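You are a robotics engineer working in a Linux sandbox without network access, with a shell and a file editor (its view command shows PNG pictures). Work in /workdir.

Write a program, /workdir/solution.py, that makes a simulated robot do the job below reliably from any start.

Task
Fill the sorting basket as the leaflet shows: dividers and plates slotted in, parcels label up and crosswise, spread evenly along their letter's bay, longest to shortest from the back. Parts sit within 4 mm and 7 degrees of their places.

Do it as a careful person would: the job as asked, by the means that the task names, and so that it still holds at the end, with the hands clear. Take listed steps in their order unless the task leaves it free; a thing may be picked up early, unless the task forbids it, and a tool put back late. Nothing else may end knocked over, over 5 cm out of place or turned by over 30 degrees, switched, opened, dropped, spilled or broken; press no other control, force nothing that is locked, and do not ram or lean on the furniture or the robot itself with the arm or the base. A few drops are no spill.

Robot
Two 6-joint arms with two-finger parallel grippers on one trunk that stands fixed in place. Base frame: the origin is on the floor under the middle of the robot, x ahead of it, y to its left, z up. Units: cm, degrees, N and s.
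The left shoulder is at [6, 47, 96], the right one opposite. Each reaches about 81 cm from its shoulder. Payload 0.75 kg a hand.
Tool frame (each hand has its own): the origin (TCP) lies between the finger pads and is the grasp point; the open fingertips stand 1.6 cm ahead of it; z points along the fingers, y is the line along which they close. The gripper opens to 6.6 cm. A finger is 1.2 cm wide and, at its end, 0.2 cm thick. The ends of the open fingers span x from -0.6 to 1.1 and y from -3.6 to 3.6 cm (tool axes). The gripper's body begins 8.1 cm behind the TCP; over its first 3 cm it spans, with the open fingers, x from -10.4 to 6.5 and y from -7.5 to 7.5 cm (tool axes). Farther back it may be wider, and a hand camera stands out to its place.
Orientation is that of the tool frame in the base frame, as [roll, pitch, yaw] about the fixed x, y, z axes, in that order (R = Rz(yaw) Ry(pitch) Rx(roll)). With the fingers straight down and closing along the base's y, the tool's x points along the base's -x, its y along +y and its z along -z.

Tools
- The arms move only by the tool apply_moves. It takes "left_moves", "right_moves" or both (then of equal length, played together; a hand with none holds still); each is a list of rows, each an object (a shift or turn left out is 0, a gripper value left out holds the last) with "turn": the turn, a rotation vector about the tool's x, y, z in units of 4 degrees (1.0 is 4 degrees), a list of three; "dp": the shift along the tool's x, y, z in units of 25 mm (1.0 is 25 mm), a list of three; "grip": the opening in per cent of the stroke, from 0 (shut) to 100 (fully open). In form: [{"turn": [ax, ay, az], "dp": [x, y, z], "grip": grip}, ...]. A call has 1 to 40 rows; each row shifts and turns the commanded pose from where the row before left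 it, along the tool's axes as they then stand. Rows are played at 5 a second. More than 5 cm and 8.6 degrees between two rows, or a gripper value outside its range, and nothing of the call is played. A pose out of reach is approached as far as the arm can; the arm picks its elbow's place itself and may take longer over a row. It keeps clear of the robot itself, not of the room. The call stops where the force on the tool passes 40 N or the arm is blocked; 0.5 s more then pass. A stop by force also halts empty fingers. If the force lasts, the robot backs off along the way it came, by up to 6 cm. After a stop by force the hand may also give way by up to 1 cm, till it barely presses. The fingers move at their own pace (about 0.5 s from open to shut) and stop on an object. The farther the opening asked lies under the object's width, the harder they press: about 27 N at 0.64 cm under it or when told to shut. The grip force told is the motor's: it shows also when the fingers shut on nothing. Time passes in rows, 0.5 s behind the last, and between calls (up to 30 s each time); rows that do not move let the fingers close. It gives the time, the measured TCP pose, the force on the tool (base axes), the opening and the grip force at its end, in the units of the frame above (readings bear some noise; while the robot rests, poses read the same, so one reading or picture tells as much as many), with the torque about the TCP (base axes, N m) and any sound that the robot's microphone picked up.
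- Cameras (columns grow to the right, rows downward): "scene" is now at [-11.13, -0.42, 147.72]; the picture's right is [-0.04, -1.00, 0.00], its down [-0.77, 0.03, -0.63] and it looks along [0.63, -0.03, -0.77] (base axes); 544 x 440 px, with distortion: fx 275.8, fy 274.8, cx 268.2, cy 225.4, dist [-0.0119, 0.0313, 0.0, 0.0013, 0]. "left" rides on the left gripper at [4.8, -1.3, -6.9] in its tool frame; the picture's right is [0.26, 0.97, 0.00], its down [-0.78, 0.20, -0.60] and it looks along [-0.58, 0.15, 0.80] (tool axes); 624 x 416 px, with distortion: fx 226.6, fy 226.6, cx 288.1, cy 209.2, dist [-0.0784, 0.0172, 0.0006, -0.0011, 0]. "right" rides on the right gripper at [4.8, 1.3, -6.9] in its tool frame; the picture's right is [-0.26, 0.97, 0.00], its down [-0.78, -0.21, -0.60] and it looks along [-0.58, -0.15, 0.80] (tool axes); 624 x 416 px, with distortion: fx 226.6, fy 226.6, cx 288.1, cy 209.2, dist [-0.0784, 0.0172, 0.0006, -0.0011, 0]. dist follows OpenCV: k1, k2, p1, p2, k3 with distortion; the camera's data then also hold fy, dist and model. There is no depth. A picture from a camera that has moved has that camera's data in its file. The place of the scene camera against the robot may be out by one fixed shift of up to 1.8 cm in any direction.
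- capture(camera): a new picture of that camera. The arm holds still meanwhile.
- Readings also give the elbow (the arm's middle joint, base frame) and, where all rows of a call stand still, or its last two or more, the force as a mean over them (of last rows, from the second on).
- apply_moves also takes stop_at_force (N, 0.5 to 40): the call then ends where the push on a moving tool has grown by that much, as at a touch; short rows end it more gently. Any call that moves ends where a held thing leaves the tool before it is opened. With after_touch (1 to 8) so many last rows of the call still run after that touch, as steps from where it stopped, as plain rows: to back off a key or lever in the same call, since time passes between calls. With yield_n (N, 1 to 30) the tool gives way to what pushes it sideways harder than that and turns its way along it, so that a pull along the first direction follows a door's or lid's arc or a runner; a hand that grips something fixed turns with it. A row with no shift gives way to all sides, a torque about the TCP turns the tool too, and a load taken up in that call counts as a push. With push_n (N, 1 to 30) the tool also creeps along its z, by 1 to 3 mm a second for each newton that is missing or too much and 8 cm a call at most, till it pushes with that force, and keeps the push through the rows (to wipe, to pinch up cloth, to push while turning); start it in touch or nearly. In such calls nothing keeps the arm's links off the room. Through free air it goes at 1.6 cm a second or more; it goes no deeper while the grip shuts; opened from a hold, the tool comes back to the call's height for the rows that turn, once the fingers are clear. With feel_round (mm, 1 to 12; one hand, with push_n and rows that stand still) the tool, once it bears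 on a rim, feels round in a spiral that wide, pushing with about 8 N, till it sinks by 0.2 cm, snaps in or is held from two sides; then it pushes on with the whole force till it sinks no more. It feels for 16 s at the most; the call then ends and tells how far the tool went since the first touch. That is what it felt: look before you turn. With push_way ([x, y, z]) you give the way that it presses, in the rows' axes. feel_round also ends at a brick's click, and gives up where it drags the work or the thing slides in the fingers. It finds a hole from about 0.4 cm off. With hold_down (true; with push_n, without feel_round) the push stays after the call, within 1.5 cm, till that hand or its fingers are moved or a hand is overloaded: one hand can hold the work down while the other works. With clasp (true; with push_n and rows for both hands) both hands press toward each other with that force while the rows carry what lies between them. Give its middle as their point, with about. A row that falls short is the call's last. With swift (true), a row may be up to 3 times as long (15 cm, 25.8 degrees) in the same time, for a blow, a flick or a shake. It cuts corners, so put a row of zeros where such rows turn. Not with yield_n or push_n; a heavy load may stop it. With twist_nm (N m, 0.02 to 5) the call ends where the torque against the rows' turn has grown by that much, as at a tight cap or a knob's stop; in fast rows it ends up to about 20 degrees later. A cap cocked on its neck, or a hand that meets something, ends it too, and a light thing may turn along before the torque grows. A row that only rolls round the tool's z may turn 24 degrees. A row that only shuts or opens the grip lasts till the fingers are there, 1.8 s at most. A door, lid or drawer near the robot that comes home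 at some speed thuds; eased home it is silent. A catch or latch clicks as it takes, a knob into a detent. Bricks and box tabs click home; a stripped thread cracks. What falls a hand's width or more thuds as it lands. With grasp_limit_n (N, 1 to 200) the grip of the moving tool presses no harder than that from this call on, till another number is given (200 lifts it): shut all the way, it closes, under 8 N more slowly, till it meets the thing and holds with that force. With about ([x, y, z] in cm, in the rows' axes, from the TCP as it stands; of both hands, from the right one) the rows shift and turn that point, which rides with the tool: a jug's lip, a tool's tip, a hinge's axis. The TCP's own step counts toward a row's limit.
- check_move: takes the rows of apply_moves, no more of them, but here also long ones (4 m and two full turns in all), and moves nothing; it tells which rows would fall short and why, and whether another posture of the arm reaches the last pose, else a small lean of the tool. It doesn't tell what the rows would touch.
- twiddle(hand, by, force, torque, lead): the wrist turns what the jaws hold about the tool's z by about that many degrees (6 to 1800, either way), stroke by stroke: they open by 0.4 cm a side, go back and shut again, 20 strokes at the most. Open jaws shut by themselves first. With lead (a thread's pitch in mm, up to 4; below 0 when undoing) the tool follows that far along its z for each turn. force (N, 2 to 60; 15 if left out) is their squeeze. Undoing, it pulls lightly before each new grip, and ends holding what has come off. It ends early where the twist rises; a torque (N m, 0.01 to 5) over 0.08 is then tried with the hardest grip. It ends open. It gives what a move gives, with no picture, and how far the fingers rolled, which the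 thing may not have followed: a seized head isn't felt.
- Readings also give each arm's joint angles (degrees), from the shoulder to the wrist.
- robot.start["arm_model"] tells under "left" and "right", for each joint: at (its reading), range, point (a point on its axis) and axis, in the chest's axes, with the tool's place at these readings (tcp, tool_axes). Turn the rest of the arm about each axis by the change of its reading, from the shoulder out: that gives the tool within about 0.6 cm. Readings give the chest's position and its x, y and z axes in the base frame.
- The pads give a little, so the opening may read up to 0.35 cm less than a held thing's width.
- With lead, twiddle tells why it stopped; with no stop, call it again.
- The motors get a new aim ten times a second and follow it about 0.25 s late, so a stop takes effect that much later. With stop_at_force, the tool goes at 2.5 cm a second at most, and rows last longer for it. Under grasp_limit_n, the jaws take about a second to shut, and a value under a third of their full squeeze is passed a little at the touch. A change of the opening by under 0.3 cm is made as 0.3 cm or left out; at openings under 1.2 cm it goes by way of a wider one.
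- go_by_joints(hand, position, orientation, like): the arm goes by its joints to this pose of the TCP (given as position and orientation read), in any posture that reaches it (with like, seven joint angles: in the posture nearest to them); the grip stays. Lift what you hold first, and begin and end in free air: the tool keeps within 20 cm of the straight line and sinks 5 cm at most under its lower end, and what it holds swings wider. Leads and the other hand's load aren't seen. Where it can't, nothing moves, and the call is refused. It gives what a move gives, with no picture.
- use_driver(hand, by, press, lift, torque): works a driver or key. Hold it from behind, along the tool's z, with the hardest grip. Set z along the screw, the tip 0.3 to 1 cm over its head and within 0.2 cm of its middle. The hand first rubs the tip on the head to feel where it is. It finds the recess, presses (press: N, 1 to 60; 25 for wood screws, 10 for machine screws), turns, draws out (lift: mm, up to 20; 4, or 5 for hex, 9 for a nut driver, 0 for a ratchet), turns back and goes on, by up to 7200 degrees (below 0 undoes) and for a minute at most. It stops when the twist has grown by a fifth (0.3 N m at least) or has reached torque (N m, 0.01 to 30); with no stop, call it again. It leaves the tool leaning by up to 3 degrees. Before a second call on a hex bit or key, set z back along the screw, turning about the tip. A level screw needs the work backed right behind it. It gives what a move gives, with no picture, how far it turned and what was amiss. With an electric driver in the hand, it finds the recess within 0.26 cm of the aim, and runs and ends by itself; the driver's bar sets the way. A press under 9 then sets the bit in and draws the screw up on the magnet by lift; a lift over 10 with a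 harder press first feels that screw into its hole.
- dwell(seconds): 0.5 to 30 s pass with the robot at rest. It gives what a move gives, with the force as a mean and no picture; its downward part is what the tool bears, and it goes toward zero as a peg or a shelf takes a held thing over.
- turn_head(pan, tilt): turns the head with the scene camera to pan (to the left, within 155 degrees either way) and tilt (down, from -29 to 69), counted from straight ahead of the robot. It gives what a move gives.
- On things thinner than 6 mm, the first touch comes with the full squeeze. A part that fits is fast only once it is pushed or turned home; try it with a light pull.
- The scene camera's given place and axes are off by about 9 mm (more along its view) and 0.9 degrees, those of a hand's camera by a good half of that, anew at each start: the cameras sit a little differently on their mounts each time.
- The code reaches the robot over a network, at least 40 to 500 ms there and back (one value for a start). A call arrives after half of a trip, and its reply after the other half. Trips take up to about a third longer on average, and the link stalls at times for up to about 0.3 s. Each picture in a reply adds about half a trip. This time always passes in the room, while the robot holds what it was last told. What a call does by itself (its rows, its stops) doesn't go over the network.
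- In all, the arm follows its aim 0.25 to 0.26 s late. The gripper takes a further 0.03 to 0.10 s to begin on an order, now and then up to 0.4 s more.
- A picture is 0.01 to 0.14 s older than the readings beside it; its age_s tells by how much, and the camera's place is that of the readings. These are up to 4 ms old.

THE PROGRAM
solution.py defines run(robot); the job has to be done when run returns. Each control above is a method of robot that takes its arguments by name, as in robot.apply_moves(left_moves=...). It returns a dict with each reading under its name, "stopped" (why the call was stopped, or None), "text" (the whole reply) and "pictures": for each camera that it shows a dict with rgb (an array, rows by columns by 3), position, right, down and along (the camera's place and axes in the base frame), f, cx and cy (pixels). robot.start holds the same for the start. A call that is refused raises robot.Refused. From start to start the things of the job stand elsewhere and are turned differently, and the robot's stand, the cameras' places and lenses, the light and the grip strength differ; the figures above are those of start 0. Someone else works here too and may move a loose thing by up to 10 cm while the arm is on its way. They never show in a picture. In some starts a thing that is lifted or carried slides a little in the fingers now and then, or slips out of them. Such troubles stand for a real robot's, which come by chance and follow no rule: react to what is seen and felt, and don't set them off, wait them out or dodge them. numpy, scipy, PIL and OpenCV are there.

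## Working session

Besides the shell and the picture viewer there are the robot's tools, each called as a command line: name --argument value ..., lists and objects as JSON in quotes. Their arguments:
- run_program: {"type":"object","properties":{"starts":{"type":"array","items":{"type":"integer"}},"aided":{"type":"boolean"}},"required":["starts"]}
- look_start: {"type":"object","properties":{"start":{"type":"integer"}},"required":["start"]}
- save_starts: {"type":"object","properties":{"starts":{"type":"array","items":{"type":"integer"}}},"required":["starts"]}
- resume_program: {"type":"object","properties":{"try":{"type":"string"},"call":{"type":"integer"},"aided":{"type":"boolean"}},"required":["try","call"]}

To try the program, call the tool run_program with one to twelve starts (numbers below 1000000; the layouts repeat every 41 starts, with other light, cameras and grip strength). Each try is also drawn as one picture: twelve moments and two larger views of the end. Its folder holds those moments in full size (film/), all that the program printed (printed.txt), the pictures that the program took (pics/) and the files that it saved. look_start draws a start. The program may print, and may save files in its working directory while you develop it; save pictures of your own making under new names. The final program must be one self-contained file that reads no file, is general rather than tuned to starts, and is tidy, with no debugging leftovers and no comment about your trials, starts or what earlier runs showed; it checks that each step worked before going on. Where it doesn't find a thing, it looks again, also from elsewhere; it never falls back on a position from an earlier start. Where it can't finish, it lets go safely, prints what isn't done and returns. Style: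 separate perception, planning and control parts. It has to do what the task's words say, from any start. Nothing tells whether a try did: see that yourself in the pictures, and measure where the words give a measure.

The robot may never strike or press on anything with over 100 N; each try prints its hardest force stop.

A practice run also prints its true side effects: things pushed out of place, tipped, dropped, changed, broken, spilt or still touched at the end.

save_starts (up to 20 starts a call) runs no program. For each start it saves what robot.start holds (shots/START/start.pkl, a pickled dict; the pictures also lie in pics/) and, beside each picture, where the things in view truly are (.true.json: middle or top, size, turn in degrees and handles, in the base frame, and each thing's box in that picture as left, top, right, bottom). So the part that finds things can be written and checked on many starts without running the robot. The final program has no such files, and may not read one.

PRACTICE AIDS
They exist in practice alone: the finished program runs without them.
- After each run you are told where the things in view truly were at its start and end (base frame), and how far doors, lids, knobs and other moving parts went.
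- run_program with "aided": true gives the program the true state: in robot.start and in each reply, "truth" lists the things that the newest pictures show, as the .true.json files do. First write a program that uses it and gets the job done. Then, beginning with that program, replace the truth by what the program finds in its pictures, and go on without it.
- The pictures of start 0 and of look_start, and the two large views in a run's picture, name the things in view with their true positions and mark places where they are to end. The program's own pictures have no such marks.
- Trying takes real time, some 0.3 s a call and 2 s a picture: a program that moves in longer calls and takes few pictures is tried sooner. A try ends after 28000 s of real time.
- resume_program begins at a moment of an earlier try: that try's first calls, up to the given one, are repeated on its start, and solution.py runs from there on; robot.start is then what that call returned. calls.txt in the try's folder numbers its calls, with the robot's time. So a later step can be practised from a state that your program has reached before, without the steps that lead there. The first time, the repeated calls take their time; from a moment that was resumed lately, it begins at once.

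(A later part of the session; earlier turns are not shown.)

run_program --starts '[71,73,74,76,77,78]' --aided true

```text
start 71: the program ran to its end; ended at 2220 s after 1087 calls; force stops 0; side effects: none; picture: runs/037_start71/film.png
truly, at the start (base frame, cm): basket divider middle [55.0, -45.0, 79.7], turned -90.0 degrees; basket divider middle [55.0, -50.2, 79.7], turned -90.0 degrees; blue letter plate middle [60.0, -36.5, 78.5], turned -90.0 degrees; green letter plate middle [69.0, -36.5, 78.5], turned -90.0 degrees; yellow letter plate middle [64.5, -36.5, 78.5], turned -90.0 degrees; thick parcel middle [59.3, 30.2, 77.8], turned 88.0 degrees; flat parcel middle [50.5, -37.0, 76.7], turned -98.0 degrees; roll parcel middle [41.5, 17.5, 77.0], turned -78.0 degrees; tiny parcel middle [68.0, 17.0, 76.7], turned -100.0 degrees; long parcel middle [41.5, 28.5, 77.3], turned -95.0 degrees; short parcel middle [59.2, 17.8, 77.1], turned -86.0 degrees; slim parcel middle [50.3, 25.9, 76.8], turned 170.0 degrees; wide parcel middle [41.5, -37.0, 77.1], turned -83.0 degrees; square parcel middle [50.3, 18.5, 77.4], turned -94.0 degrees; stubby parcel middle [68.5, 24.1, 77.2], turned 70.0 degrees
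truly, at the end (base frame, cm): basket divider middle [56.1, -3.5, 80.1], turned -90.0 degrees; basket divider middle [56.0, -14.7, 80.1], turned -90.0 degrees; blue letter plate middle [71.2, 2.0, 89.8], turned -90.0 degrees; green letter plate middle [71.2, -9.2, 89.8], turned -90.0 degrees; yellow letter plate middle [71.1, -20.4, 89.8], turned -90.0 degrees; thick parcel middle [65.0, 1.9, 78.2], turned -88.0 degrees; flat parcel middle [57.8, 2.1, 77.1], turned -90.0 degrees; roll parcel middle [51.9, 1.9, 77.4], turned -91.0 degrees; tiny parcel middle [46.7, 2.2, 77.1], turned -93.0 degrees; long parcel middle [64.0, -9.2, 77.7], turned -90.0 degrees; short parcel middle [56.1, -9.1, 77.5], turned -91.0 degrees; slim parcel middle [48.2, -9.1, 77.2], turned -89.0 degrees; wide parcel middle [64.1, -20.3, 77.5], turned -90.0 degrees; square parcel middle [56.1, -20.3, 77.8], turned -90.0 degrees; stubby parcel middle [48.0, -20.2, 77.6], turned -89.0 degrees
truly, parts that move: right drawer of the table slides from 0 (shut) to 310 (open) mm: 0 at the start, 0 to 0 on the way, 0 at the end; left drawer of the table slides from 0 (shut) to 310 (open) mm: 0 at the start, 0 to 0 on the way, 0 at the end
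trouble: a move was stopped: stopped in row 7 (left hand): the held thing left the tool; the commanded pose is now the measured one
trouble: a move was stopped: stopped in row 7 (left hand): the held thing left the tool; the commanded pose is now the measured one
The basket is filled as the leaflet shows.
undone []

start 73: the program ran to its end; ended at 2599 s after 1169 calls; force stops 0; side effects: none; picture: runs/037_start73/film.png
truly, at the start (base frame, cm): basket divider middle [55.0, -35.0, 79.7], turned -90.0 degrees; basket divider middle [55.0, -40.2, 79.7], turned -90.0 degrees; blue letter plate middle [60.0, -26.5, 78.5], turned -90.0 degrees; green letter plate middle [69.0, -26.5, 78.5], turned -90.0 degrees; yellow letter plate middle [64.5, -26.5, 78.5], turned -90.0 degrees; thick parcel middle [59.0, 38.5, 77.8], turned -84.0 degrees; flat parcel middle [50.5, -27.0, 76.7], turned -98.0 degrees; roll parcel middle [41.5, 27.5, 77.0], turned -78.0 degrees; tiny parcel middle [67.0, 26.0, 76.7], turned 6.0 degrees; long parcel middle [41.5, 38.5, 77.3], turned -95.0 degrees; short parcel middle [59.2, 27.8, 77.1], turned -86.0 degrees; slim parcel middle [48.4, 38.9, 76.8], turned -104.0 degrees; wide parcel middle [41.5, -27.0, 77.1], turned -83.0 degrees; square parcel middle [50.3, 28.5, 77.4], turned -94.0 degrees; stubby parcel middle [70.4, 34.9, 77.2], turned -50.0 degrees; sorting basket middle [56.2, 1.0, 82.2], turned -90.0 degrees
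truly, at the end (base frame, cm): basket divider middle [56.1, 6.7, 80.1], turned -90.0 degrees; basket divider middle [56.2, -4.5, 80.1], turned -90.0 degrees; blue letter plate middle [71.2, 12.2, 89.8], turned -90.0 degrees; green letter plate middle [71.3, 1.0, 89.8], turned -90.0 degrees; yellow letter plate middle [71.3, -10.1, 89.9], turned -90.0 degrees; thick parcel middle [64.7, 12.5, 78.2], turned -88.0 degrees; flat parcel middle [57.7, 12.4, 77.1], turned -90.0 degrees; roll parcel middle [51.8, 12.0, 77.4], turned -90.0 degrees; tiny parcel middle [46.5, 12.2, 77.1], turned -90.0 degrees; long parcel middle [63.9, 1.3, 77.7], turned -88.0 degrees; short parcel middle [56.2, 1.1, 77.5], turned -90.0 degrees; slim parcel middle [48.2, 1.1, 77.2], turned -90.0 degrees; wide parcel middle [64.2, -10.1, 77.5], turned -89.0 degrees; square parcel middle [56.0, -10.3, 77.8], turned -89.0 degrees; stubby parcel middle [48.2, -10.1, 77.6], turned -90.0 degrees
truly, parts that move: right drawer of the table slides from 0 (shut) to 310 (open) mm: 0 at the start, 0 to 0 on the way, 0 at the end; left drawer of the table slides from 0 (shut) to 310 (open) mm: 0 at the start, 0 to 0 on the way, 0 at the end
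The basket is filled as the leaflet shows.
undone ['thick parcel']

start 74: the program ran to its end; ended at 2025 s after 1107 calls; force stops 1, the hardest at 46 N; side effects: none; picture: runs/037_start74/film.png
truly, at the start (base frame, cm): basket divider middle [45.0, -40.0, 79.7], turned -90.0 degrees; basket divider middle [45.0, -45.2, 79.7], turned -90.0 degrees; blue letter plate middle [50.0, -31.5, 78.5], turned -90.0 degrees; green letter plate middle [59.0, -31.5, 78.5], turned -90.0 degrees; yellow letter plate middle [54.5, -31.5, 78.5], turned -90.0 degrees; thick parcel middle [49.0, 33.5, 77.8], turned -84.0 degrees; flat parcel middle [40.5, -32.0, 76.7], turned -98.0 degrees; roll parcel middle [31.5, 22.5, 77.0], turned -78.0 degrees; tiny parcel middle [57.1, 25.3, 76.7], turned -137.0 degrees; long parcel middle [31.5, 33.5, 77.3], turned -95.0 degrees; short parcel middle [48.7, 24.0, 77.1], turned -1.0 degrees; slim parcel middle [39.8, 37.6, 76.8], turned 97.0 degrees; wide parcel middle [31.5, -32.0, 77.1], turned -83.0 degrees; square parcel middle [40.3, 23.5, 77.4], turned -94.0 degrees; stubby parcel middle [58.2, 34.0, 77.2], turned -75.0 degrees; sorting basket middle [46.2, -4.0, 82.2], turned -90.0 degrees
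truly, at the end (base frame, cm): basket divider middle [46.2, 1.6, 80.1], turned -90.0 degrees; basket divider middle [46.4, -9.6, 80.1], turned -90.0 degrees; blue letter plate middle [61.4, 7.0, 89.8], turned -90.0 degrees; green letter plate middle [61.3, -4.2, 89.8], turned -90.0 degrees; yellow letter plate middle [61.2, -15.4, 89.8], turned -90.0 degrees; thick parcel middle [55.1, 7.3, 78.2], turned -89.0 degrees; flat parcel middle [47.9, 7.3, 77.1], turned -89.0 degrees; roll parcel middle [42.0, 7.0, 77.4], turned -90.0 degrees; tiny parcel middle [36.8, 7.2, 77.1], turned -90.0 degrees; long parcel middle [54.4, -4.1, 77.7], turned -90.0 degrees; short parcel middle [46.4, -4.0, 77.5], turned -90.0 degrees; slim parcel middle [38.4, -4.0, 77.2], turned -91.0 degrees; wide parcel middle [54.5, -15.2, 77.5], turned -90.0 degrees; square parcel middle [46.3, -15.2, 77.8], turned -90.0 degrees; stubby parcel middle [38.2, -15.2, 77.6], turned -90.0 degrees
truly, parts that move: right drawer of the table slides from 0 (shut) to 310 (open) mm: 0 at the start, 0 to 0 on the way, 0 at the end; left drawer of the table slides from 0 (shut) to 310 (open) mm: 0 at the start, 0 to 0 on the way, 0 at the end
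trouble: a move was stopped: stopped in row 10 (left hand): the force on the tool passed its limit at 46 N (the readings are from after the stop); the commanded pose is now the measured one
The basket is filled as the leaflet shows.
undone ['thick parcel', 'wide parcel']

start 76: the program ran to its end; ended at 1843 s after 1025 calls; force stops 0; side effects: none; picture: runs/037_start76/film.png
truly, at the start (base frame, cm): basket divider middle [50.0, -45.0, 79.7], turned -90.0 degrees; basket divider middle [50.0, -50.2, 79.7], turned -90.0 degrees; blue letter plate middle [55.0, -36.5, 78.5], turned -90.0 degrees; green letter plate middle [64.0, -36.5, 78.5], turned -90.0 degrees; yellow letter plate middle [59.5, -36.5, 78.5], turned -90.0 degrees; thick parcel middle [54.2, 32.5, 77.8], turned 0.0 degrees; flat parcel middle [45.5, -37.0, 76.7], turned -98.0 degrees; roll parcel middle [36.5, 17.5, 77.0], turned -78.0 degrees; tiny parcel middle [61.9, 22.1, 76.7], turned -154.0 degrees; long parcel middle [36.5, 28.5, 77.3], turned -95.0 degrees; short parcel middle [54.2, 17.8, 77.1], turned -86.0 degrees; slim parcel middle [45.2, 29.5, 76.8], turned -104.0 degrees; wide parcel middle [36.5, -37.0, 77.1], turned -83.0 degrees; square parcel middle [45.3, 18.5, 77.4], turned -94.0 degrees; stubby parcel middle [63.2, 29.0, 77.2], turned -75.0 degrees; sorting basket middle [51.2, -9.0, 82.2], turned -90.0 degrees
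truly, at the end (base frame, cm): basket divider middle [51.1, -3.5, 80.1], turned -90.0 degrees; basket divider middle [51.2, -14.7, 80.1], turned -90.0 degrees; blue letter plate middle [66.3, 2.1, 89.8], turned -90.0 degrees; green letter plate middle [66.2, -9.1, 89.9], turned -91.0 degrees; yellow letter plate middle [66.1, -20.3, 89.8], turned -90.0 degrees; thick parcel middle [60.1, 2.0, 78.2], turned -89.0 degrees; flat parcel middle [53.0, 2.1, 77.1], turned -92.0 degrees; roll parcel middle [47.0, 2.0, 77.4], turned -91.0 degrees; tiny parcel middle [41.7, 2.0, 77.1], turned -91.0 degrees; long parcel middle [59.1, -9.0, 77.7], turned -90.0 degrees; short parcel middle [51.2, -8.9, 77.5], turned -91.0 degrees; slim parcel middle [43.2, -9.0, 77.2], turned -90.0 degrees; wide parcel middle [59.3, -20.3, 77.5], turned -91.0 degrees; square parcel middle [51.3, -20.2, 77.8], turned -89.0 degrees; stubby parcel middle [43.0, -20.3, 77.6], turned -87.0 degrees
truly, parts that move: right drawer of the table slides from 0 (shut) to 310 (open) mm: 0 at the start, 0 to 0 on the way, 0 at the end; left drawer of the table slides from 0 (shut) to 310 (open) mm: 0 at the start, 0 to 0 on the way, 0 at the end
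trouble: a move was stopped: stopped in row 6 (left hand): the held thing left the tool; the commanded pose is now the measured one
The basket is filled as the leaflet shows.
undone ['square parcel']

start 77: the program ran to its end; ended at 1841 s after 940 calls; force stops 0; side effects: none; picture: runs/037_start77/film.png
truly, at the start (base frame, cm): basket divider middle [45.0, -40.0, 79.7], turned -90.0 degrees; basket divider middle [45.0, -45.2, 79.7], turned -90.0 degrees; blue letter plate middle [50.0, -31.5, 78.5], turned -90.0 degrees; green letter plate middle [59.0, -31.5, 78.5], turned -90.0 degrees; yellow letter plate middle [54.5, -31.5, 78.5], turned -90.0 degrees; thick parcel middle [49.0, 33.5, 77.8], turned -84.0 degrees; flat parcel middle [40.5, -32.0, 76.7], turned -98.0 degrees; roll parcel middle [31.5, 22.5, 77.0], turned -78.0 degrees; tiny parcel middle [57.7, 24.7, 76.7], turned 79.0 degrees; long parcel middle [31.5, 33.5, 77.3], turned -95.0 degrees; short parcel middle [49.2, 22.8, 77.1], turned -86.0 degrees; slim parcel middle [40.2, 34.5, 76.8], turned -104.0 degrees; wide parcel middle [31.5, -32.0, 77.1], turned -83.0 degrees; square parcel middle [40.3, 23.5, 77.4], turned -94.0 degrees; stubby parcel middle [58.2, 34.0, 77.2], turned -75.0 degrees; sorting basket middle [46.2, -4.0, 82.2], turned -90.0 degrees
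truly, at the end (base frame, cm): basket divider middle [46.3, 1.6, 80.1], turned -90.0 degrees; basket divider middle [46.2, -9.6, 80.1], turned -90.0 degrees; blue letter plate middle [61.5, 7.2, 89.8], turned -90.0 degrees; green letter plate middle [61.5, -4.0, 89.8], turned -90.0 degrees; yellow letter plate middle [61.5, -15.2, 89.8], turned -90.0 degrees; thick parcel middle [55.1, 7.3, 78.2], turned -87.0 degrees; flat parcel middle [48.1, 7.0, 77.1], turned -91.0 degrees; roll parcel middle [42.0, 7.1, 77.4], turned -90.0 degrees; tiny parcel middle [36.8, 7.2, 77.1], turned -89.0 degrees; long parcel middle [54.4, -4.0, 77.7], turned -89.0 degrees; short parcel middle [46.3, -3.9, 77.5], turned -90.0 degrees; slim parcel middle [38.5, -4.1, 77.2], turned -88.0 degrees; wide parcel middle [54.4, -15.4, 77.5], turned -91.0 degrees; square parcel middle [46.3, -15.2, 77.8], turned -89.0 degrees; stubby parcel middle [38.3, -15.4, 77.6], turned -92.0 degrees
truly, parts that move: right drawer of the table slides from 0 (shut) to 310 (open) mm: 0 at the start, 0 to 0 on the way, 0 at the end; left drawer of the table slides from 0 (shut) to 310 (open) mm: 0 at the start, 0 to 0 on the way, 0 at the end
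The basket is filled as the leaflet shows.
undone []

start 78: the program ran to its end; ended at 1963 s after 972 calls; force stops 0; side effects: none; picture: runs/037_start78/film.png
truly, at the start (base frame, cm): basket divider middle [45.0, -40.0, 79.7], turned -90.0 degrees; basket divider middle [45.0, -45.2, 79.7], turned -90.0 degrees; blue letter plate middle [50.0, -31.5, 78.5], turned -90.0 degrees; green letter plate middle [59.0, -31.5, 78.5], turned -90.0 degrees; yellow letter plate middle [54.5, -31.5, 78.5], turned -90.0 degrees; thick parcel middle [49.0, 33.5, 77.8], turned -84.0 degrees; flat parcel middle [40.5, -32.0, 76.7], turned -98.0 degrees; roll parcel middle [33.5, 22.6, 77.0], turned -66.0 degrees; tiny parcel middle [57.9, 26.6, 76.7], turned 174.0 degrees; long parcel middle [31.5, 33.5, 77.3], turned -95.0 degrees; short parcel middle [50.6, 23.5, 77.1], turned -116.0 degrees; slim parcel middle [40.2, 34.5, 76.8], turned -104.0 degrees; wide parcel middle [31.5, -32.0, 77.1], turned -83.0 degrees; square parcel middle [40.3, 23.5, 77.4], turned -94.0 degrees; stubby parcel middle [58.2, 34.0, 77.2], turned -75.0 degrees; sorting basket middle [46.2, -4.0, 82.2], turned -90.0 degrees
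truly, at the end (base frame, cm): basket divider middle [46.5, 1.4, 80.1], turned -91.0 degrees; basket divider middle [46.2, -9.8, 80.1], turned -91.0 degrees; blue letter plate middle [61.6, 6.9, 89.8], turned -91.0 degrees; green letter plate middle [61.5, -4.4, 89.8], turned -91.0 degrees; yellow letter plate middle [61.4, -15.5, 89.8], turned -91.0 degrees; thick parcel middle [55.2, 7.0, 78.2], turned -88.0 degrees; flat parcel middle [48.3, 7.1, 77.1], turned -90.0 degrees; roll parcel middle [42.4, 6.8, 77.4], turned -91.0 degrees; tiny parcel middle [37.0, 7.2, 77.1], turned -91.0 degrees; long parcel middle [54.4, -4.3, 77.7], turned -91.0 degrees; short parcel middle [46.5, -4.1, 77.5], turned -90.0 degrees; slim parcel middle [38.7, -4.0, 77.2], turned -91.0 degrees; wide parcel middle [54.3, -15.5, 77.5], turned -90.0 degrees; square parcel middle [46.2, -15.4, 77.8], turned -90.0 degrees; stubby parcel middle [38.2, -15.4, 77.6], turned -92.0 degrees
truly, parts that move: right drawer of the table slides from 0 (shut) to 310 (open) mm: 0 at the start, 0 to 0 on the way, 0 at the end; left drawer of the table slides from 0 (shut) to 310 (open) mm: 0 at the start, 0 to 0 on the way, 0 at the end
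The basket is filled as the leaflet shows.
undone []
```

```bash
cd /workdir; for s in 71 73 74 76 77 78; do echo "== $s"; grep -E "^SHIFT|EXC|^end" runs/037_start$s/log.txt | cut -c1-210; done; grep -n -B12 -A12 "46 N" runs/037_start74/log.txt | head -50 | cut -c1-220
```

```text
== 71
SHIFT [-13.   2.] | 
  EXC Trouble('a move was stopped: stopped in row 7 (left hand): the held thing left the tool; the commanded pose is now the measured one')
  EXC Trouble('a move was stopped: stopped in row 7 (left hand): the held thing left the tool; the commanded pose is now the measured one')
SHIFT [-0.18  2.11] | 
SHIFT [12.82 -3.88] | thick 0.2,0.0 flat  0.2,-0.0 tiny  0.2,0.2
SHIFT [-12.99   2.05] | slim  -0.0,-0.2 wide  0.2,0.1 squar 0.2,0.0 stubb 0.2,-0.1
SHIFT [12.98 -2.13] | slim  -0.1,0.2 wide  -0.2,-0.1 squar -0.2,0.0 stubb -0.3,0.1
SHIFT [-13.01   2.11] | wide  0.2,0.1 stubb 0.2,0.0
SHIFT [12.62 -2.09] | roll  0.2,0.0
end t=2220 real 2062 call 1086 v331 drags 2
== 73
SHIFT [-13.02  -1.89] | 
SHIFT [-4.5  -2.06] | 
SHIFT [4.08 2.11] | 
SHIFT [13.46  1.61] | 
SHIFT [-12.99  -1.94] | flat  -0.2,0.0
SHIFT [13.16  2.  ] | 
SHIFT [-13.08  -1.99] | 
SHIFT [13.16  1.91] | long  0.0,0.2 wide  0.2,0.1
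end t=2599 real 2140 call 1168 v318 drags 6
== 74
SHIFT [-5.54  1.19] | 
  EXC Trouble('a move was stopped: stopped in row 10 (left hand): the force on the tool passed its limit at 46 N (the readings are from after the stop); the commanded pose is now the measured one')
SHIFT [-0.14 -5.14] | 
SHIFT [5.59 4.  ] | 
SHIFT [-5.54  1.05] | 
SHIFT [ 5.4  -1.23] | thick 0.2,-0.1 flat  0.2,-0.1
SHIFT [-5.49  1.21] | wide  0.2,0.1 squar 0.2,-0.0 stubb 0.2,0.0
SHIFT [ 5.55 -1.29] | 
end t=2024 real 1752 call 1106 v315 drags 5
== 76
SHIFT [-11.13   2.07] | 
  EXC Trouble('a move was stopped: stopped in row 6 (left hand): the held thing left the tool; the commanded pose is now the measured one')
SHIFT [10.86 -1.86] | thick -0.0,-0.3 wide  -0.2,-0.2 squar -0.1,-0.2 stubb -0.2,0.0
SHIFT [-11.23   2.18] | thick 0.2,-0.1 roll  0.2,0.1
SHIFT [11.21 -2.19] | thick -0.2,0.1 tiny  -0.2,-0.2 roll  -0.2,-0.1
SHIFT [-11.     2.14] | long  0.3,-0.0 wide  0.3,0.0
SHIFT [10.81 -2.1 ] | thick 0.4,0.0 flat  0.3,0.1 tiny  0.3,0.2 roll  0.3,0.1 short 0.2,0.1 slim  0.1,0.2 stubb -0.1,0.2
end t=1843 real 1611 call 1024 v292 drags 4
== 77
SHIFT [-5.73  0.88] | 
SHIFT [ 5.56 -1.05] | 
SHIFT [-5.67  0.89] | thick 0.2,-0.1 flat  0.2,0.0 tiny  0.2,0.1 roll  0.2,0.0
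SHIFT [ 5.85 -0.97] | 
SHIFT [-5.68  0.94] | 
SHIFT [ 5.7  -1.01] | 
end t=1840 real 1610 call 939 v290 drags 0
== 78
SHIFT [-7.39  1.13] | 
SHIFT [ 7.21 -1.27] | 
SHIFT [-7.29  1.21] | wide  0.2,0.0 squar 0.2,0.0 stubb 0.2,0.0
SHIFT [ 7.65 -1.36] | thick -0.2,-0.0 roll  -0.2,-0.1
SHIFT [-7.29  1.24] | 
SHIFT [ 7.44 -1.33] | thick 0.0,0.2
end t=1963 real 1686 call 971 v297 drags 1
102-  v83 grip moved 0.27 0 truth-est [0.06 0.26 0.24] yaw 1 tilt 13 (est tilt 13)
103-  v84 grip moved 0.04 0 truth-est [-0.04  0.25  0.21] yaw 0 tilt 13 (est tilt 13)
104-  v85 RESULT tiny parcel +0 [-0.25  0.01  0.   -1.13] truth-est [ 0.08  0.03 -0.  ] yaw 0 tilt 0 (est tilt 0)
105- drag left axis y pad [0.7 0.  0.4] lean 0 tip 13 at [30.68  8.45 77.1 ]
106-  v86 confirm moved 0.04 0 truth-est [ 0.11  0.   -0.01] yaw -0 tilt 0 (est tilt 0)
107-  v87 RESULT tiny parcel +0 [0.14 0.14 0.01 0.18] truth-est [ 0.07  0.01 -0.01] yaw -0 tilt 0 (est tilt 0)
108- drag left axis y pad [0.  0.  0.4] lean 0 tip 13 at [30.79  8.06 77.11]
109-  v88 confirm moved 0.04 0 truth-est [ 0.07 -0.02 -0.01] yaw -0 tilt 0 (est tilt 0)
110-  v89 RESULT tiny parcel +0 [ 0.01 -0.03  0.    0.53] truth-est [ 0.04 -0.03 -0.  ] yaw 0 tilt 0 (est tilt 0)
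111-roll parcel t=725 real 738 call 375 v90
112- pick left axis y pad [2.1 0.  0.4] lean 10 tip 0 at [31.01 22.48 77.  ]
113-  v90 confirm moved 0.04 0 truth-est [ 0.09 -0.01 -0.01] yaw 0 tilt 0 (est tilt 0)
114:  STOP 380 stopped in row 10 (left hand): the force on the tool passed its limit at 46 N (the readings are from after the stop); the commanded pose is now the measured one
115:  EXC Trouble('a move was stopped: stopped in row 10 (left hand): the force on the tool passed its limit at 46 N (the readings are from after the stop); the commanded pose is now the measured one')
116-  TROUBLE t=736 real 746 call 380 v91 NoneType: None
117-
118-  RELOCATE t=741 real 750 call 383 v91
119- pick left axis y pad [2.1 0.  0.4] lean 10 tip 0 at [30.98 22.49 77.01]
120-  v93 confirm moved 3.07 1 truth-est [ 0.04 -0.01 -0.  ] yaw -0 tilt 0 (est tilt 0)
121-slide to [-5.58 -3.95] t=782 real 795 call 391 v95
122-    basket [-0.04 -0.03  0.14] [-5.48  1.16] 0.25
123-    basket [ 0.01  0.04 -0.13] [-5.48  1.2 ] 0.13
124-    both [ 0.03 -0.1  -0.28] at [-5.55 -3.38  1.15] lead [[0.5, -0.3, -0.1], [-0.4, -0.4, -0.2]] [1.44, 1.41]
125-    both [ 0.01 -0.01  0.04] at [-5.48 -4.    0.35] lead [[0.5, -0.3, -0.1], [-0.5, -0.4, -0.2]] [1.44, 1.41]
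126-  RELOCATE t=816 real 829 call 418 v101
127-SHIFT [-0.14 -5.14] | 
```

```bash
cd /workdir && grep -l "LAY DOWN" runs/03*_start*/log.txt; for d in runs/02[4589]_start* runs/03[027]_start*; do [ -f $d/log.txt ] && awk -v d=$d '/ t=.* call /&&/^[a-z]+ (parcel|divider)|^plate/{p=$1" "$2} /^ (pick|put|pass|drag)/{a=$0} /STOP.*left the tool/{print d, p, "|", substr(a,1,60), "|", $6,$7}' $d/log.txt; done | cut -c6-150; ls -d runs/02[4589]_start* runs/03[027]_start* | wc -l
```

```text
024_start13 long parcel |  pick left axis y pad [ 1.4  0.  -0.4] lean 0 tip 0 at [31.1 | 11 (left
024_start3 right divider |  put right axis y pad [-0.11  0.    2.01] lean 0 tip 0 at [4 | 6 (right
025_start21 wide parcel |  pick right axis y pad [-0.7  0.   0.4] lean 0 tip 7 at [ 26 | 6 (right
025_start5 tiny parcel |  pick left axis y pad [1.4 0.  0.4] lean 10 tip 7 at [62.89  | 7 (left
029_start82 square parcel |  pick left axis y pad [1.4 0.  0. ] lean 0 tip 0 at [51.39 2 | 8 (left
030_start57 long parcel |  pass handover to right at [ 43.66   0.   101.  ] | 6 (left
032_start64 short parcel |  pick left axis y pad [0.  0.  0.4] lean 10 tip 0 at [54.21  | 7 (left
037_start71 long parcel |  pick left axis y pad [-1.4  0.  -0.4] lean 0 tip 0 at [41.1 | 7 (left
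037_start71 long parcel |  pick left axis y pad [-1.4  0.  -0.4] lean 0 tip 0 at [40.8 | 7 (left
037_start76 square parcel |  pass handover to right at [ 40.32   0.   101.  ] | 6 (left
44
```

```bash
cd /workdir && cat src/44_parts.py
```

```text
# ======================================================================================================================
# Perception: finding parts by their labels and by their shapes
# ======================================================================================================================

ON_LEVEL = (0.6, 0.6, 0.03, 0.3, 0.3, 10.0)  # the doubt about a part that rests on a known level
IN_A_SLOT = (0.2, 0.2, 0.03, 0.3, 0.3, 1.0)
AT_A_SLANT = (0.6, 0.6, 0.15, 10.0, 10.0, 10.0)
ANYHOW = (0.6, 0.6, 0.6, 10.0, 10.0, 10.0)
LABEL_MATCH = 0.86  # the least score of a label that is recognised
LEAST_MATCH = {"parcel": (0.4, 0.4), "plate": (0.5, 0.4), "divider": (0.4, 0.25)}  # an outline's score and share seen


@dataclass(eq=False)
class Zone:
    """Views of what lies round a centre."""
    views: list
    centre: np.ndarray
    radius: float

    def has(self, pose, margin=0.0):
        return np.linalg.norm(pose[:2, 3] - self.centre[:2]) < self.radius + margin


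def sheet(half, cell):
    """The points of a level picture that is centred on the origin."""
    x, y = np.meshgrid(*[np.arange(-round(size / cell), round(size / cell) + 1) * cell for size in half])
    return np.dstack([x, y, np.zeros_like(x)])


def scan(picture, cell, template, yaws, noise, most):
    """Where a turned template best correlates with a level picture, as scores with poses in the picture's frame."""
    middle, found = (np.array(picture.shape[::-1]) - 1) / 2, []
    kernel = (template - template.mean()) / template.std() / template.size
    for yaw in yaws:
        turned = cv2.warpAffine(picture, cv2.getRotationMatrix2D(tuple(middle), float(yaw), 1), picture.shape[::-1])
        spread = cv2.blur(turned ** 2, template.shape[::-1]) - cv2.blur(turned, template.shape[::-1]) ** 2
        scores = cv2.filter2D(turned, -1, kernel) / np.sqrt(spread.clip(0) + noise ** 2)
        peaks = np.argwhere((scores == cv2.dilate(scores, np.ones((7, 7)))) & (scores > 0.25))
        peaks = peaks[(abs(peaks[:, ::-1] - middle) <= middle - np.array(template.shape[::-1]) // 2).all(axis=1)]
        for peak in peaks[np.argsort(-scores[tuple(peaks.T)])[:most]]:
            found.append((scores[tuple(peak)], yaw, (peak[::-1] - middle) * cell))
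    best = []
    for score, yaw, place in sorted(found, key=lambda item: -item[0]):
        pose = turn("z", yaw) @ shift(*place)
        if all(np.linalg.norm((pose - kept)[:3, 3]) > 2.0 for _, kept in best):
            best.append((score, pose))
            if len(best) == most:
                break
    return best


@functools.cache
def label_pattern(parcel, blur, cell):
    """Points on the top of a parcel in and round its label, and how bright they look through a blur."""
    half, fine = label_half(parcel), 0.02
    on_paper = apply(turn("z", -parcel.label_skew), sheet(half + 1.5, fine))
    canvas = (abs(on_paper[..., :2]) <= half).all(axis=-1).astype(np.float32)
    middle, scale = (np.array(canvas.shape[::-1]) - 1) / 2, parcel.letter_height / fine
    strokes = [np.round(np.array(stroke) * scale + middle).astype(np.int32) for stroke in LETTERS[parcel.letter]]
    cv2.polylines(canvas, strokes, False, 0, round(0.11 * scale))
    points = sheet(half + [0.55, 0.2], cell)
    values = sample(cv2.GaussianBlur(canvas, (0, 0), blur / fine), points[..., :2] / fine + middle)
    return points + [0, 0, parcel.size[2] / 2], values


def paleness(view, sigma):
    """Brightness in which paper stands out from all that is coloured."""
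    return cv2.GaussianBlur(np.sqrt(view.rgb.min(axis=-1).astype(np.float32)), (0, 0), sigma)


def pixel_size(view, pose):
    return np.linalg.norm(pose[:3, 3] - view.pose[:3, 3]) / view.focal[0]


def spot_labels(view, parcel, pose, radius, yaws, most=1):
    """Scores and poses of the parcel, shifted and turned in the plane of its label, at which its label seems to be."""
    cell = 0.18
    _, values = label_pattern(parcel, 0.16, cell)
    pixels = view.project(apply(pose, sheet([radius + 3.6] * 2, cell) + [0, 0, parcel.size[2] / 2]))
    picture = sample(paleness(view, round(max(0.12 / pixel_size(view, pose), 0.5), 1)), pixels)
    return [(score, pose @ at) for score, at in scan(picture, cell, values, yaws, 0.3, most)]


def detail(pictures, seen, sigma=5.0):
    """What is left of a stack of pictures without shade and gloss, at the pixels that are seen."""
    def nearby(values):
        return ndimage.gaussian_filter(values * seen, (0, sigma, sigma), mode="constant", truncate=2.5)

    share = nearby(np.ones_like(pictures[:1])) + 1e-6
    fine = pictures - nearby(pictures) / share
    energy = nearby(fine ** 2) / share
    fine = (fine / np.sqrt(energy + 0.3 * energy[:, seen].mean(axis=1)[:, None, None] + 1e-6))[:, seen]
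    return (fine - fine.mean(axis=1, keepdims=True)) / (fine.std(axis=1, keepdims=True) + 1e-6)


def fit_label(view, parcel, pose, doubt, frame=np.eye(4)):
    """Moves a parcel until its label matches the view."""
    size, fit = pixel_size(view, pose), Fit(pose, 0.0, 0.0)

    def misfit(poses, blur):
        points, values = label_pattern(parcel, round(float(np.hypot(blur, size)), 2), 0.1)
        pixels = view.project(apply(poses[:, None], points))
        seen = sample(view.free, pixels[0]) > 0.99
        fit.score, fit.seen = 0.0, seen.mean()
        if fit.seen < 0.4:
            return np.zeros((len(poses), 0)), np.zeros(0)
        found, values = detail(sample(paleness(view, round(blur / size, 1)), pixels), seen), detail(values[None], seen)
        fit.score = np.mean(found[0] * values[0])
        return (found - values) / 0.6, np.full(seen.sum(), 0.1)

    fit.pose = refine(misfit, pose, doubt, frame, (0.2, 0.2, 0.14, 0.14, 0.1, 0.1, 0.1))[0]
    return fit


@functools.lru_cache(maxsize=11)
def tints(view):
    """How green, how warm and how bright each pixel is. The first two do not change with shade."""
    red, green, blue = cv2.split(np.log(smoothed(view, 1.2) + 4))
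    return np.dstack([green - (red + blue) / 2, red - blue, (red + green + blue) / 3])


def board_tint(views, world):
    """The tint of the bare board: the most common one on the side of the basket that a hand's views show."""
    x, y = grid(np.arange(-16, 17), SIDE[views[0].hand] * np.arange(24, 43))
    values = []
    for view in views:
        pixels = view.project(apply(world.board, np.column_stack([x, y, np.zeros(len(x))])))
        columns, rows = np.round(pixels[sample(view.free, pixels) > 0.99]).astype(int).T
        values.append(tints(view)[rows, columns])
    values = np.vstack(values)
    hues = values[:, :2] / [0.015, 0.04]
    tint = values[np.argmax(cKDTree(hues).query_ball_point(hues, 1.0, return_length=True))]
    for _ in range(3):
        tint = np.median(values[(abs(values - tint) < [0.025, 0.06, 1.0]).all(axis=1)], axis=0)
    return tint


def leaflet_side(view, board):
    """How far to the left of the board's middle the leaflet begins to hide the wood of the table, less a margin."""
    x, y, z = grid((35.0,), np.arange(-6, 30, 0.5), (TABLE_TOP - BOARD_TOP,))
    warm = sample(tints(view)[..., 1], view.project(apply(board, np.column_stack([x, y, z]))))
    return max(y[np.argmax(abs(warm - np.median(warm[y < 4])) > 0.2)] - 1.0, LEAFLET_SIDE)


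def ramp(values, zero, one):
    return np.clip((values - zero) / (one - zero), 0, 1)


def likeness(view, part):
    """About 1 where a pixel has the part's colour, and 0 elsewhere."""
    green, warm, bright = cv2.split(tints(view) - view.board_tint)
    if part.kind == "plate":
        mirrors_basket = ramp(bright, 0.0, -0.5)  # which makes a shaded green face look brown
        colour = {"A": ramp(warm, -0.13, -0.37),
                  "B": ramp(green - 0.4 * warm.clip(0) * (1 - mirrors_basket), 0.04, 0.17) * ramp(warm, 1.3, 1.0),
                  "C": ramp(warm, 0.6, 0.95) * ramp(green, 0.0, 0.15)}[part.letter]
        return cv2.morphologyEx(colour, cv2.MORPH_CLOSE, np.ones((7, 7)))
    grey = ramp(warm, 0.36, 0.2) * ramp(warm, -0.35, -0.2) * ramp(green, -0.22, -0.12)
    not_board = ramp(green - 0.15 * warm.clip(0) + 0.02 * bright.clip(-0.8, 0), -0.006, -0.034)
    return grey * (np.maximum(not_board, ramp(bright, 0.3, 0.55)) if part.kind == "divider" else not_board)


def spot_shapes(zone, part, lie, world, most):
    """Poses in a zone at which something of the part's colour has its footprint, for one way in which it may lie."""
    cell, extent, middle = 0.3, abs(lie[:3, :3]) @ part.size, shift(*zone.centre[:2])
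    places = apply(middle, sheet([zone.radius + extent[:2].max() / 2 + 1] * 2, cell))
    places[..., 2] = world.ground(places)
    heights = (0.5 * extent[2], 0.82 * extent[2]) if is_upright(part, lie) else (0.35 * extent[2], extent[2] - 0.1)
    levels = places + np.multiply.outer(heights, [[[0, 0, 1]]])
    filled, looks = 0.0, 0.05
    for view in zone.views:
        pixels, rays = view.project(levels), levels[1] - view.pose[:3, 3]
        backed = world.on_table(levels[1] - heights[1] * rays / rays[..., 2:].clip(max=-1.0))
        weight = backed * sample(view.free, pixels).min(axis=0) * (25 / np.linalg.norm(rays, axis=-1)) ** 4
        filled, looks = filled + weight * sample(likeness(view, part), pixels).min(axis=0), looks + weight
    footprint = (abs(sheet(extent[:2] / 2 + 1.2, cell)[..., :2]) < extent[:2] / 2 + 0.05).all(axis=-1)
    picture, template = (cv2.GaussianBlur(np.float32(each), (0, 0), 1.0)
                         for each in (filled / looks * world.on_table(places), footprint))
    spots = scan(picture, cell, template, np.arange(0, 180, min(12, 60 / extent[0])), 0.06, most)
    poses = [middle @ pose for score, pose in spots if score > 0.45]
    return [shift(z=world.ground(pose[:3, 3]) + extent[2] / 2) @ pose @ lie for pose in poses]


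def spot_fallen(zone, plate, most):
    """Poses, at any height and slant, at which a plate best covers what has its colour in the views of a zone."""
    def votes(points):
        """How much the points look like the plate in each view: from -1 to 1, and 0 where they do not show."""
        return np.array([sample(view.free * (2 * likeness(view, plate) - 1), view.project(points))
                         for view in zone.views])

    span = np.arange(-zone.radius, zone.radius, 0.4)
    points = np.column_stack(grid(span, span, np.arange(0, 14, 0.4))) + [*zone.centre[:2], TABLE_TOP]
    points = points[votes(points).sum(axis=0) > 1.5]
    if len(points) < 30:
        return []
    densest = points[np.argmax(cKDTree(points).query_ball_point(points, 2.5, return_length=True))]
    middle = points[np.linalg.norm(points - densest, axis=1) < 4.0].mean(axis=0)
    *offsets, yaw, tilt, spin = grid(*[(-0.6, 0, 0.6)] * 3, range(0, 360, 20), range(0, 91, 15), range(0, 180, 15))
    poses = shift(*middle) @ shift(*offsets) @ turn("z", yaw) @ turn("x", tilt) @ turn("y", spin)
    face = np.column_stack(grid(np.linspace(-0.42, 0.42, 4), (0,), np.linspace(-0.43, 0.43, 5))) * plate.size
    areas = np.array([abs(poses[:, :3, 1] @ unit(middle - view.pose[:3, 3])) + 0.1 for view in zone.views])
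    return poses[np.argsort(-(votes(apply(poses, face)).mean(axis=-1) * areas).sum(axis=0))[:most]]


def letter_up(views, pose):
    """Turns the pose of a plate so that its letter is in the upper half and its front is the face nearer to hand."""
    half, lead = np.column_stack(grid(np.linspace(-1.2, 1.2, 13), (0,), np.linspace(0.9, 2.1, 7))), 0.0
    for view in views:
        pixels = view.project(apply(pose @ FLIPS[::2], half))
        upper, lower = sample(tints(view)[..., 2], pixels).std(axis=1)
        lead += (upper - lower) * sample(view.free, pixels).min() * abs(pose[:3, 1] @ unit((pose - view.pose)[:3, 3]))
    pose = pose if lead > 0 or pose[2, 2] > 0.9 else pose @ FLIPS[2]
    return pose if pose[:3, 1] @ (1, 0, -1) > 0 else pose @ FLIPS[1]


def fit_shape(views, part, pose, relief, doubt=ON_LEVEL):
    """Moves a part at rest until its outline matches the views in which most of it shows."""
    foot = pose[2, 3] - abs(pose[2, :3]) @ part.size / 2
    slotted = is_upright(part, pose) and doubt != ANYHOW
    level = foot + (2.1 if slotted else 6.0 if part.kind == "plate" else 0.7)  # a fallen plate may lie on other things
    outline = apply(pose, box_edges(-part.size / 2, part.size / 2, 1.0))
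    shows = [sample(view.free, view.project(outline)).mean() / pixel_size(view, pose) for view in views]
    views = [views[k].down_to(level, relief) for k in np.argsort(shows)[::-1][:3] if shows[k] >= 0.5 * max(shows)]
    evidences = [likeness(view, part) for view in views]
    if part.kind == "divider":  # its outline tells nothing where it merges with its neighbour or with the wall
        views = [view.without(cv2.erode(each, np.ones((11, 11))) > 0.5) for view, each in zip(views, evidences)]
    return fit_outline(views, evidences, shape_of(part), pose, doubt, reaches=(0.9, 0.6, 0.45, 0.45, 0.45),
                       count=120 if part.kind == "divider" else 60, lowest=level if slotted else 0.0)


def fit_level_label(view, parcel, pose, doubt=ON_LEVEL, loose=AT_A_SLANT, frame=np.eye(4)):
    """Fits a label within the doubt, unless the looser doubt lets it tilt and so explains it clearly better."""
    level = fit_label(view, parcel, pose, doubt, frame)
    if not 0.35 < level.score < 0.93:
        return level
    tilted = fit_label(view, parcel, level.pose, loose, frame)
    return tilted if tilted.score > level.score + 0.035 else level


def find_labelled(zone, parcels, world):
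    """The poses of those parcels whose labels show in a zone. Level ones are picked out first."""
    spots, found = [], {}
    for parcel, view in itertools.product(parcels, zone.views):
        level = shift(*zone.centre[:2], BOARD_TOP + parcel.size[2] / 2)
        for score, pose in spot_labels(view, parcel, level, zone.radius, range(0, 360, 15), most=3):
            ray = pose[:3, 3] - view.pose[:3, 3]
            pose = shift(*(ray / ray[2] * (world.ground(pose[:3, 3]) - BOARD_TOP))) @ pose
            if score > 0.68 and world.on_table(pose[:3, 3]) and world.is_free(pose[:3, 3], without=parcels):
                spots += [(parcel, view, each) for each in pose @ FLIPS[:2]]

    def is_open(parcel, view, pose):
        label, *taken = [view.project(apply(at, [(0, 0, each.size[2] / 2)]))[0]
                         for each, at in [(parcel, pose), *found.items()]]
        return parcel not in found and all(np.hypot(*(label - each)) * pixel_size(view, pose) > 2.0 for each in taken)

    for doubt, least in ((ON_LEVEL, LABEL_MATCH + 0.03), (AT_A_SLANT, LABEL_MATCH)):
        fits = [(parcel, view, fit_label(view, parcel, pose, doubt)) for parcel, view, pose in spots
                if is_open(parcel, view, pose)]
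        options = [(fit.score - 0.1 * (1 - fit.seen) - 0.3 * pixel_size(view, fit.pose), parcel, view, fit.pose)
                   for parcel, view, fit in fits if fit.score > least and fit.seen > 0.6]
        for _, parcel, view, pose in sorted(options, key=lambda option: -option[0]):
            if is_open(parcel, view, pose):
                found[parcel] = pose
    return found


def is_filled(views, divider, pose):
    """Whether the upper half of a divider has its colour wherever it shows, so that it is more than an outline."""
    x, z = grid(np.linspace(-0.42, 0.42, 15), (0.0, 0.2, 0.38))
    points = apply(pose, np.column_stack([x, 0 * x, z]) * divider.size)
    seen = [(view, view.project(points)[sample(view.free, view.project(points)) > 0.99]) for view in views]
    values = np.concatenate([sample(likeness(view, divider), pixels) for view, pixels in seen])
    return values.sum() > 0.9 * len(values)


def shape_guesses(zone, bare, part, world):
    """Poses near which the part may lie in a zone, each with its doubt and with how unusual that way to lie is."""
    lies = [turn("x", 180), turn("x", 90), turn("y", 90)] if part.kind == "parcel" else [np.eye(4), turn("x", 90)]
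    for rank, lie in enumerate(lies):
        for pose in spot_shapes(bare, part, lie, world, most=5 if part.kind == "divider" else 3):
            yield pose, ON_LEVEL, 0.1 * min(rank, 1)
    if part.kind == "plate" and part in world.last_seen:
        for pose in spot_fallen(zone, part, most=4):
            yield pose, ANYHOW, 0.12


def shape_options(zone, parts, world):
    """Where in a zone these parts may lie, judged by their outlines: each as a merit, a part and a pose."""
    relief, options = Relief(world), []
    bare = Zone([view.down_to(BASKET_FLOOR + 0.6, relief) for view in zone.views], zone.centre, zone.radius)
    for part in parts:
        for pose, doubt, oddness in shape_guesses(zone, bare, part, world):
            fit = fit_shape(zone.views, part, pose, relief, doubt)
            score, seen = LEAST_MATCH[part.kind]
            matches = fit.score > score and fit.seen > seen
            solid = part.kind != "divider" or is_filled(bare.views, part, fit.pose)
            if matches and solid and world.is_free(fit.pose[:3, 3]):
                options.append((fit.score + 0.2 * fit.seen - oddness, part, fit.pose))
    return options


def find_parts(zones, parts, world):
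    """Enters those of the parts that show in the zones in the world: by their labels, then by their outlines."""
    for zone in zones:
        nearby = [parcel for parcel in PARCELS if (zone.has(world.poses[parcel], 5.0) if parcel in world.poses
                                                   else parcel in parts)]
        world.poses.update(find_labelled(zone, nearby, world))
    for kind in (PLATES, DIVIDERS, PARCELS):
        options = {}
        while missing := [part for part in kind if part in parts and part not in world.poses]:
            options.update({zone: shape_options(zone, missing, world) for zone in zones if zone not in options})
            ranked = [(*option, zone) for zone in zones for option in options[zone] if option[1] in missing]
            if not ranked:
                break
            _, part, pose, zone = max(ranked, key=lambda option: option[0])
            if part.kind != "parcel":
                pose = letter_up(zone.views, pose) if part.letter else turned_like(pose, world.target(part))
            world.poses[part] = pose
            del options[zone]


def refit_resting(view, part, world):
    """The pose of a part that lies about where it is expected, or None if the view does not show it there."""
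    pose = world.poses[part]
    if part.kind != "parcel" or pose[2, 2] < 0.7:
        doubt = IN_A_SLOT if is_upright(part, pose) else ON_LEVEL
        fit = fit_shape([view], part, pose, Relief(world, without=part), doubt)
        return fit.pose if fit.score > 0.4 and fit.score * fit.seen > 0.065 else None
    view = view.down_to(pose[2, 3] + part.size[2] / 2, Relief(world, without=part))
    for start in [pose] + [spot for _, spot in spot_labels(view, part, pose, 1.5, range(-20, 21, 10))]:
        fit = fit_level_label(view, part, start)
        if fit.score > LABEL_MATCH and fit.seen > 0.55:
            return fit.pose
    return None


def refit_held_plate(view, plate, pose, tool, opening, lowest):
    """The pose of a plate that the other hand holds, or None. It may have sunk, or swung about the fingers' line."""
    if abs(pose[:3, 1] @ unit((pose - view.pose)[:3, 3])) < 0.25:
        return None
    view, pad = view.past_fingers(tool, opening, margin=2), tool @ shift(*PAD)
    wobble = 3.0 if opening > 1 else 1.0  # a plate that is held by its edges may also stand askew
    evidence, shape = likeness(view, plate), apply(inverse(pad) @ pose, shape_of(plate))
    sunk, swing = grid((0.0, 0.5, 1.0), (0, 12, -12))
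    fits = [fit_outline([view], [evidence], shape, start, (0.2, 0.2, 0.2, wobble, 6.0, wobble),
                        (0.7, 0.5, 0.4, 0.3, 0.3, 0.3), tool, count=80, lowest=lowest)
            for start in shift(z=-sunk) @ pad @ turn("y", swing)]
    best = max(fits, key=lambda fit: fit.score - np.dot((0.15, 0.005), difference(fit.pose, pad)))
    return best.pose @ inverse(pad) @ pose if best.score > 0.58 and best.seen > 0.28 else None


def refit_held_parcel(view, part, pose, tool):
    """The pose of a held parcel that may have slid in the fingers, or None if the view does not tell."""
    doubt, loose = (0.5, 0.25, 0.5, 0.3, 0.3, 1.0), (0.5, 0.25, 0.5, 1.0, 10.0, 1.0)
    if np.allclose(view.tool, tool):
        view = view.unmasked()
    facing, best = [each for each in pose @ FLIPS if faces(each, view)], Fit(None, LABEL_MATCH, 1.0)
    for sunk in (None, 0.0, 0.8, 1.6):
        starts = facing if sunk is None else [
            spot for each in facing
            for _, spot in spot_labels(view, part, each @ shift(z=-sunk), 1.5, range(-20, 21, 10))]
        for fit in (fit_level_label(view, part, start, doubt, loose, tool) for start in starts):
            fit.score += 0.005 * fit.pose[:3, 0] @ pose[:3, 0]
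            if fit.seen > 0.55 and fit.score > best.score:
                best = fit
        if best.score > LABEL_MATCH + 0.04:
            break
    return best.pose


def faces(pose, view):
    """Whether the top of a part is turned toward a camera."""
    return pose[:3, 2] @ unit((view.pose - pose)[:3, 3]) > 0.35
```

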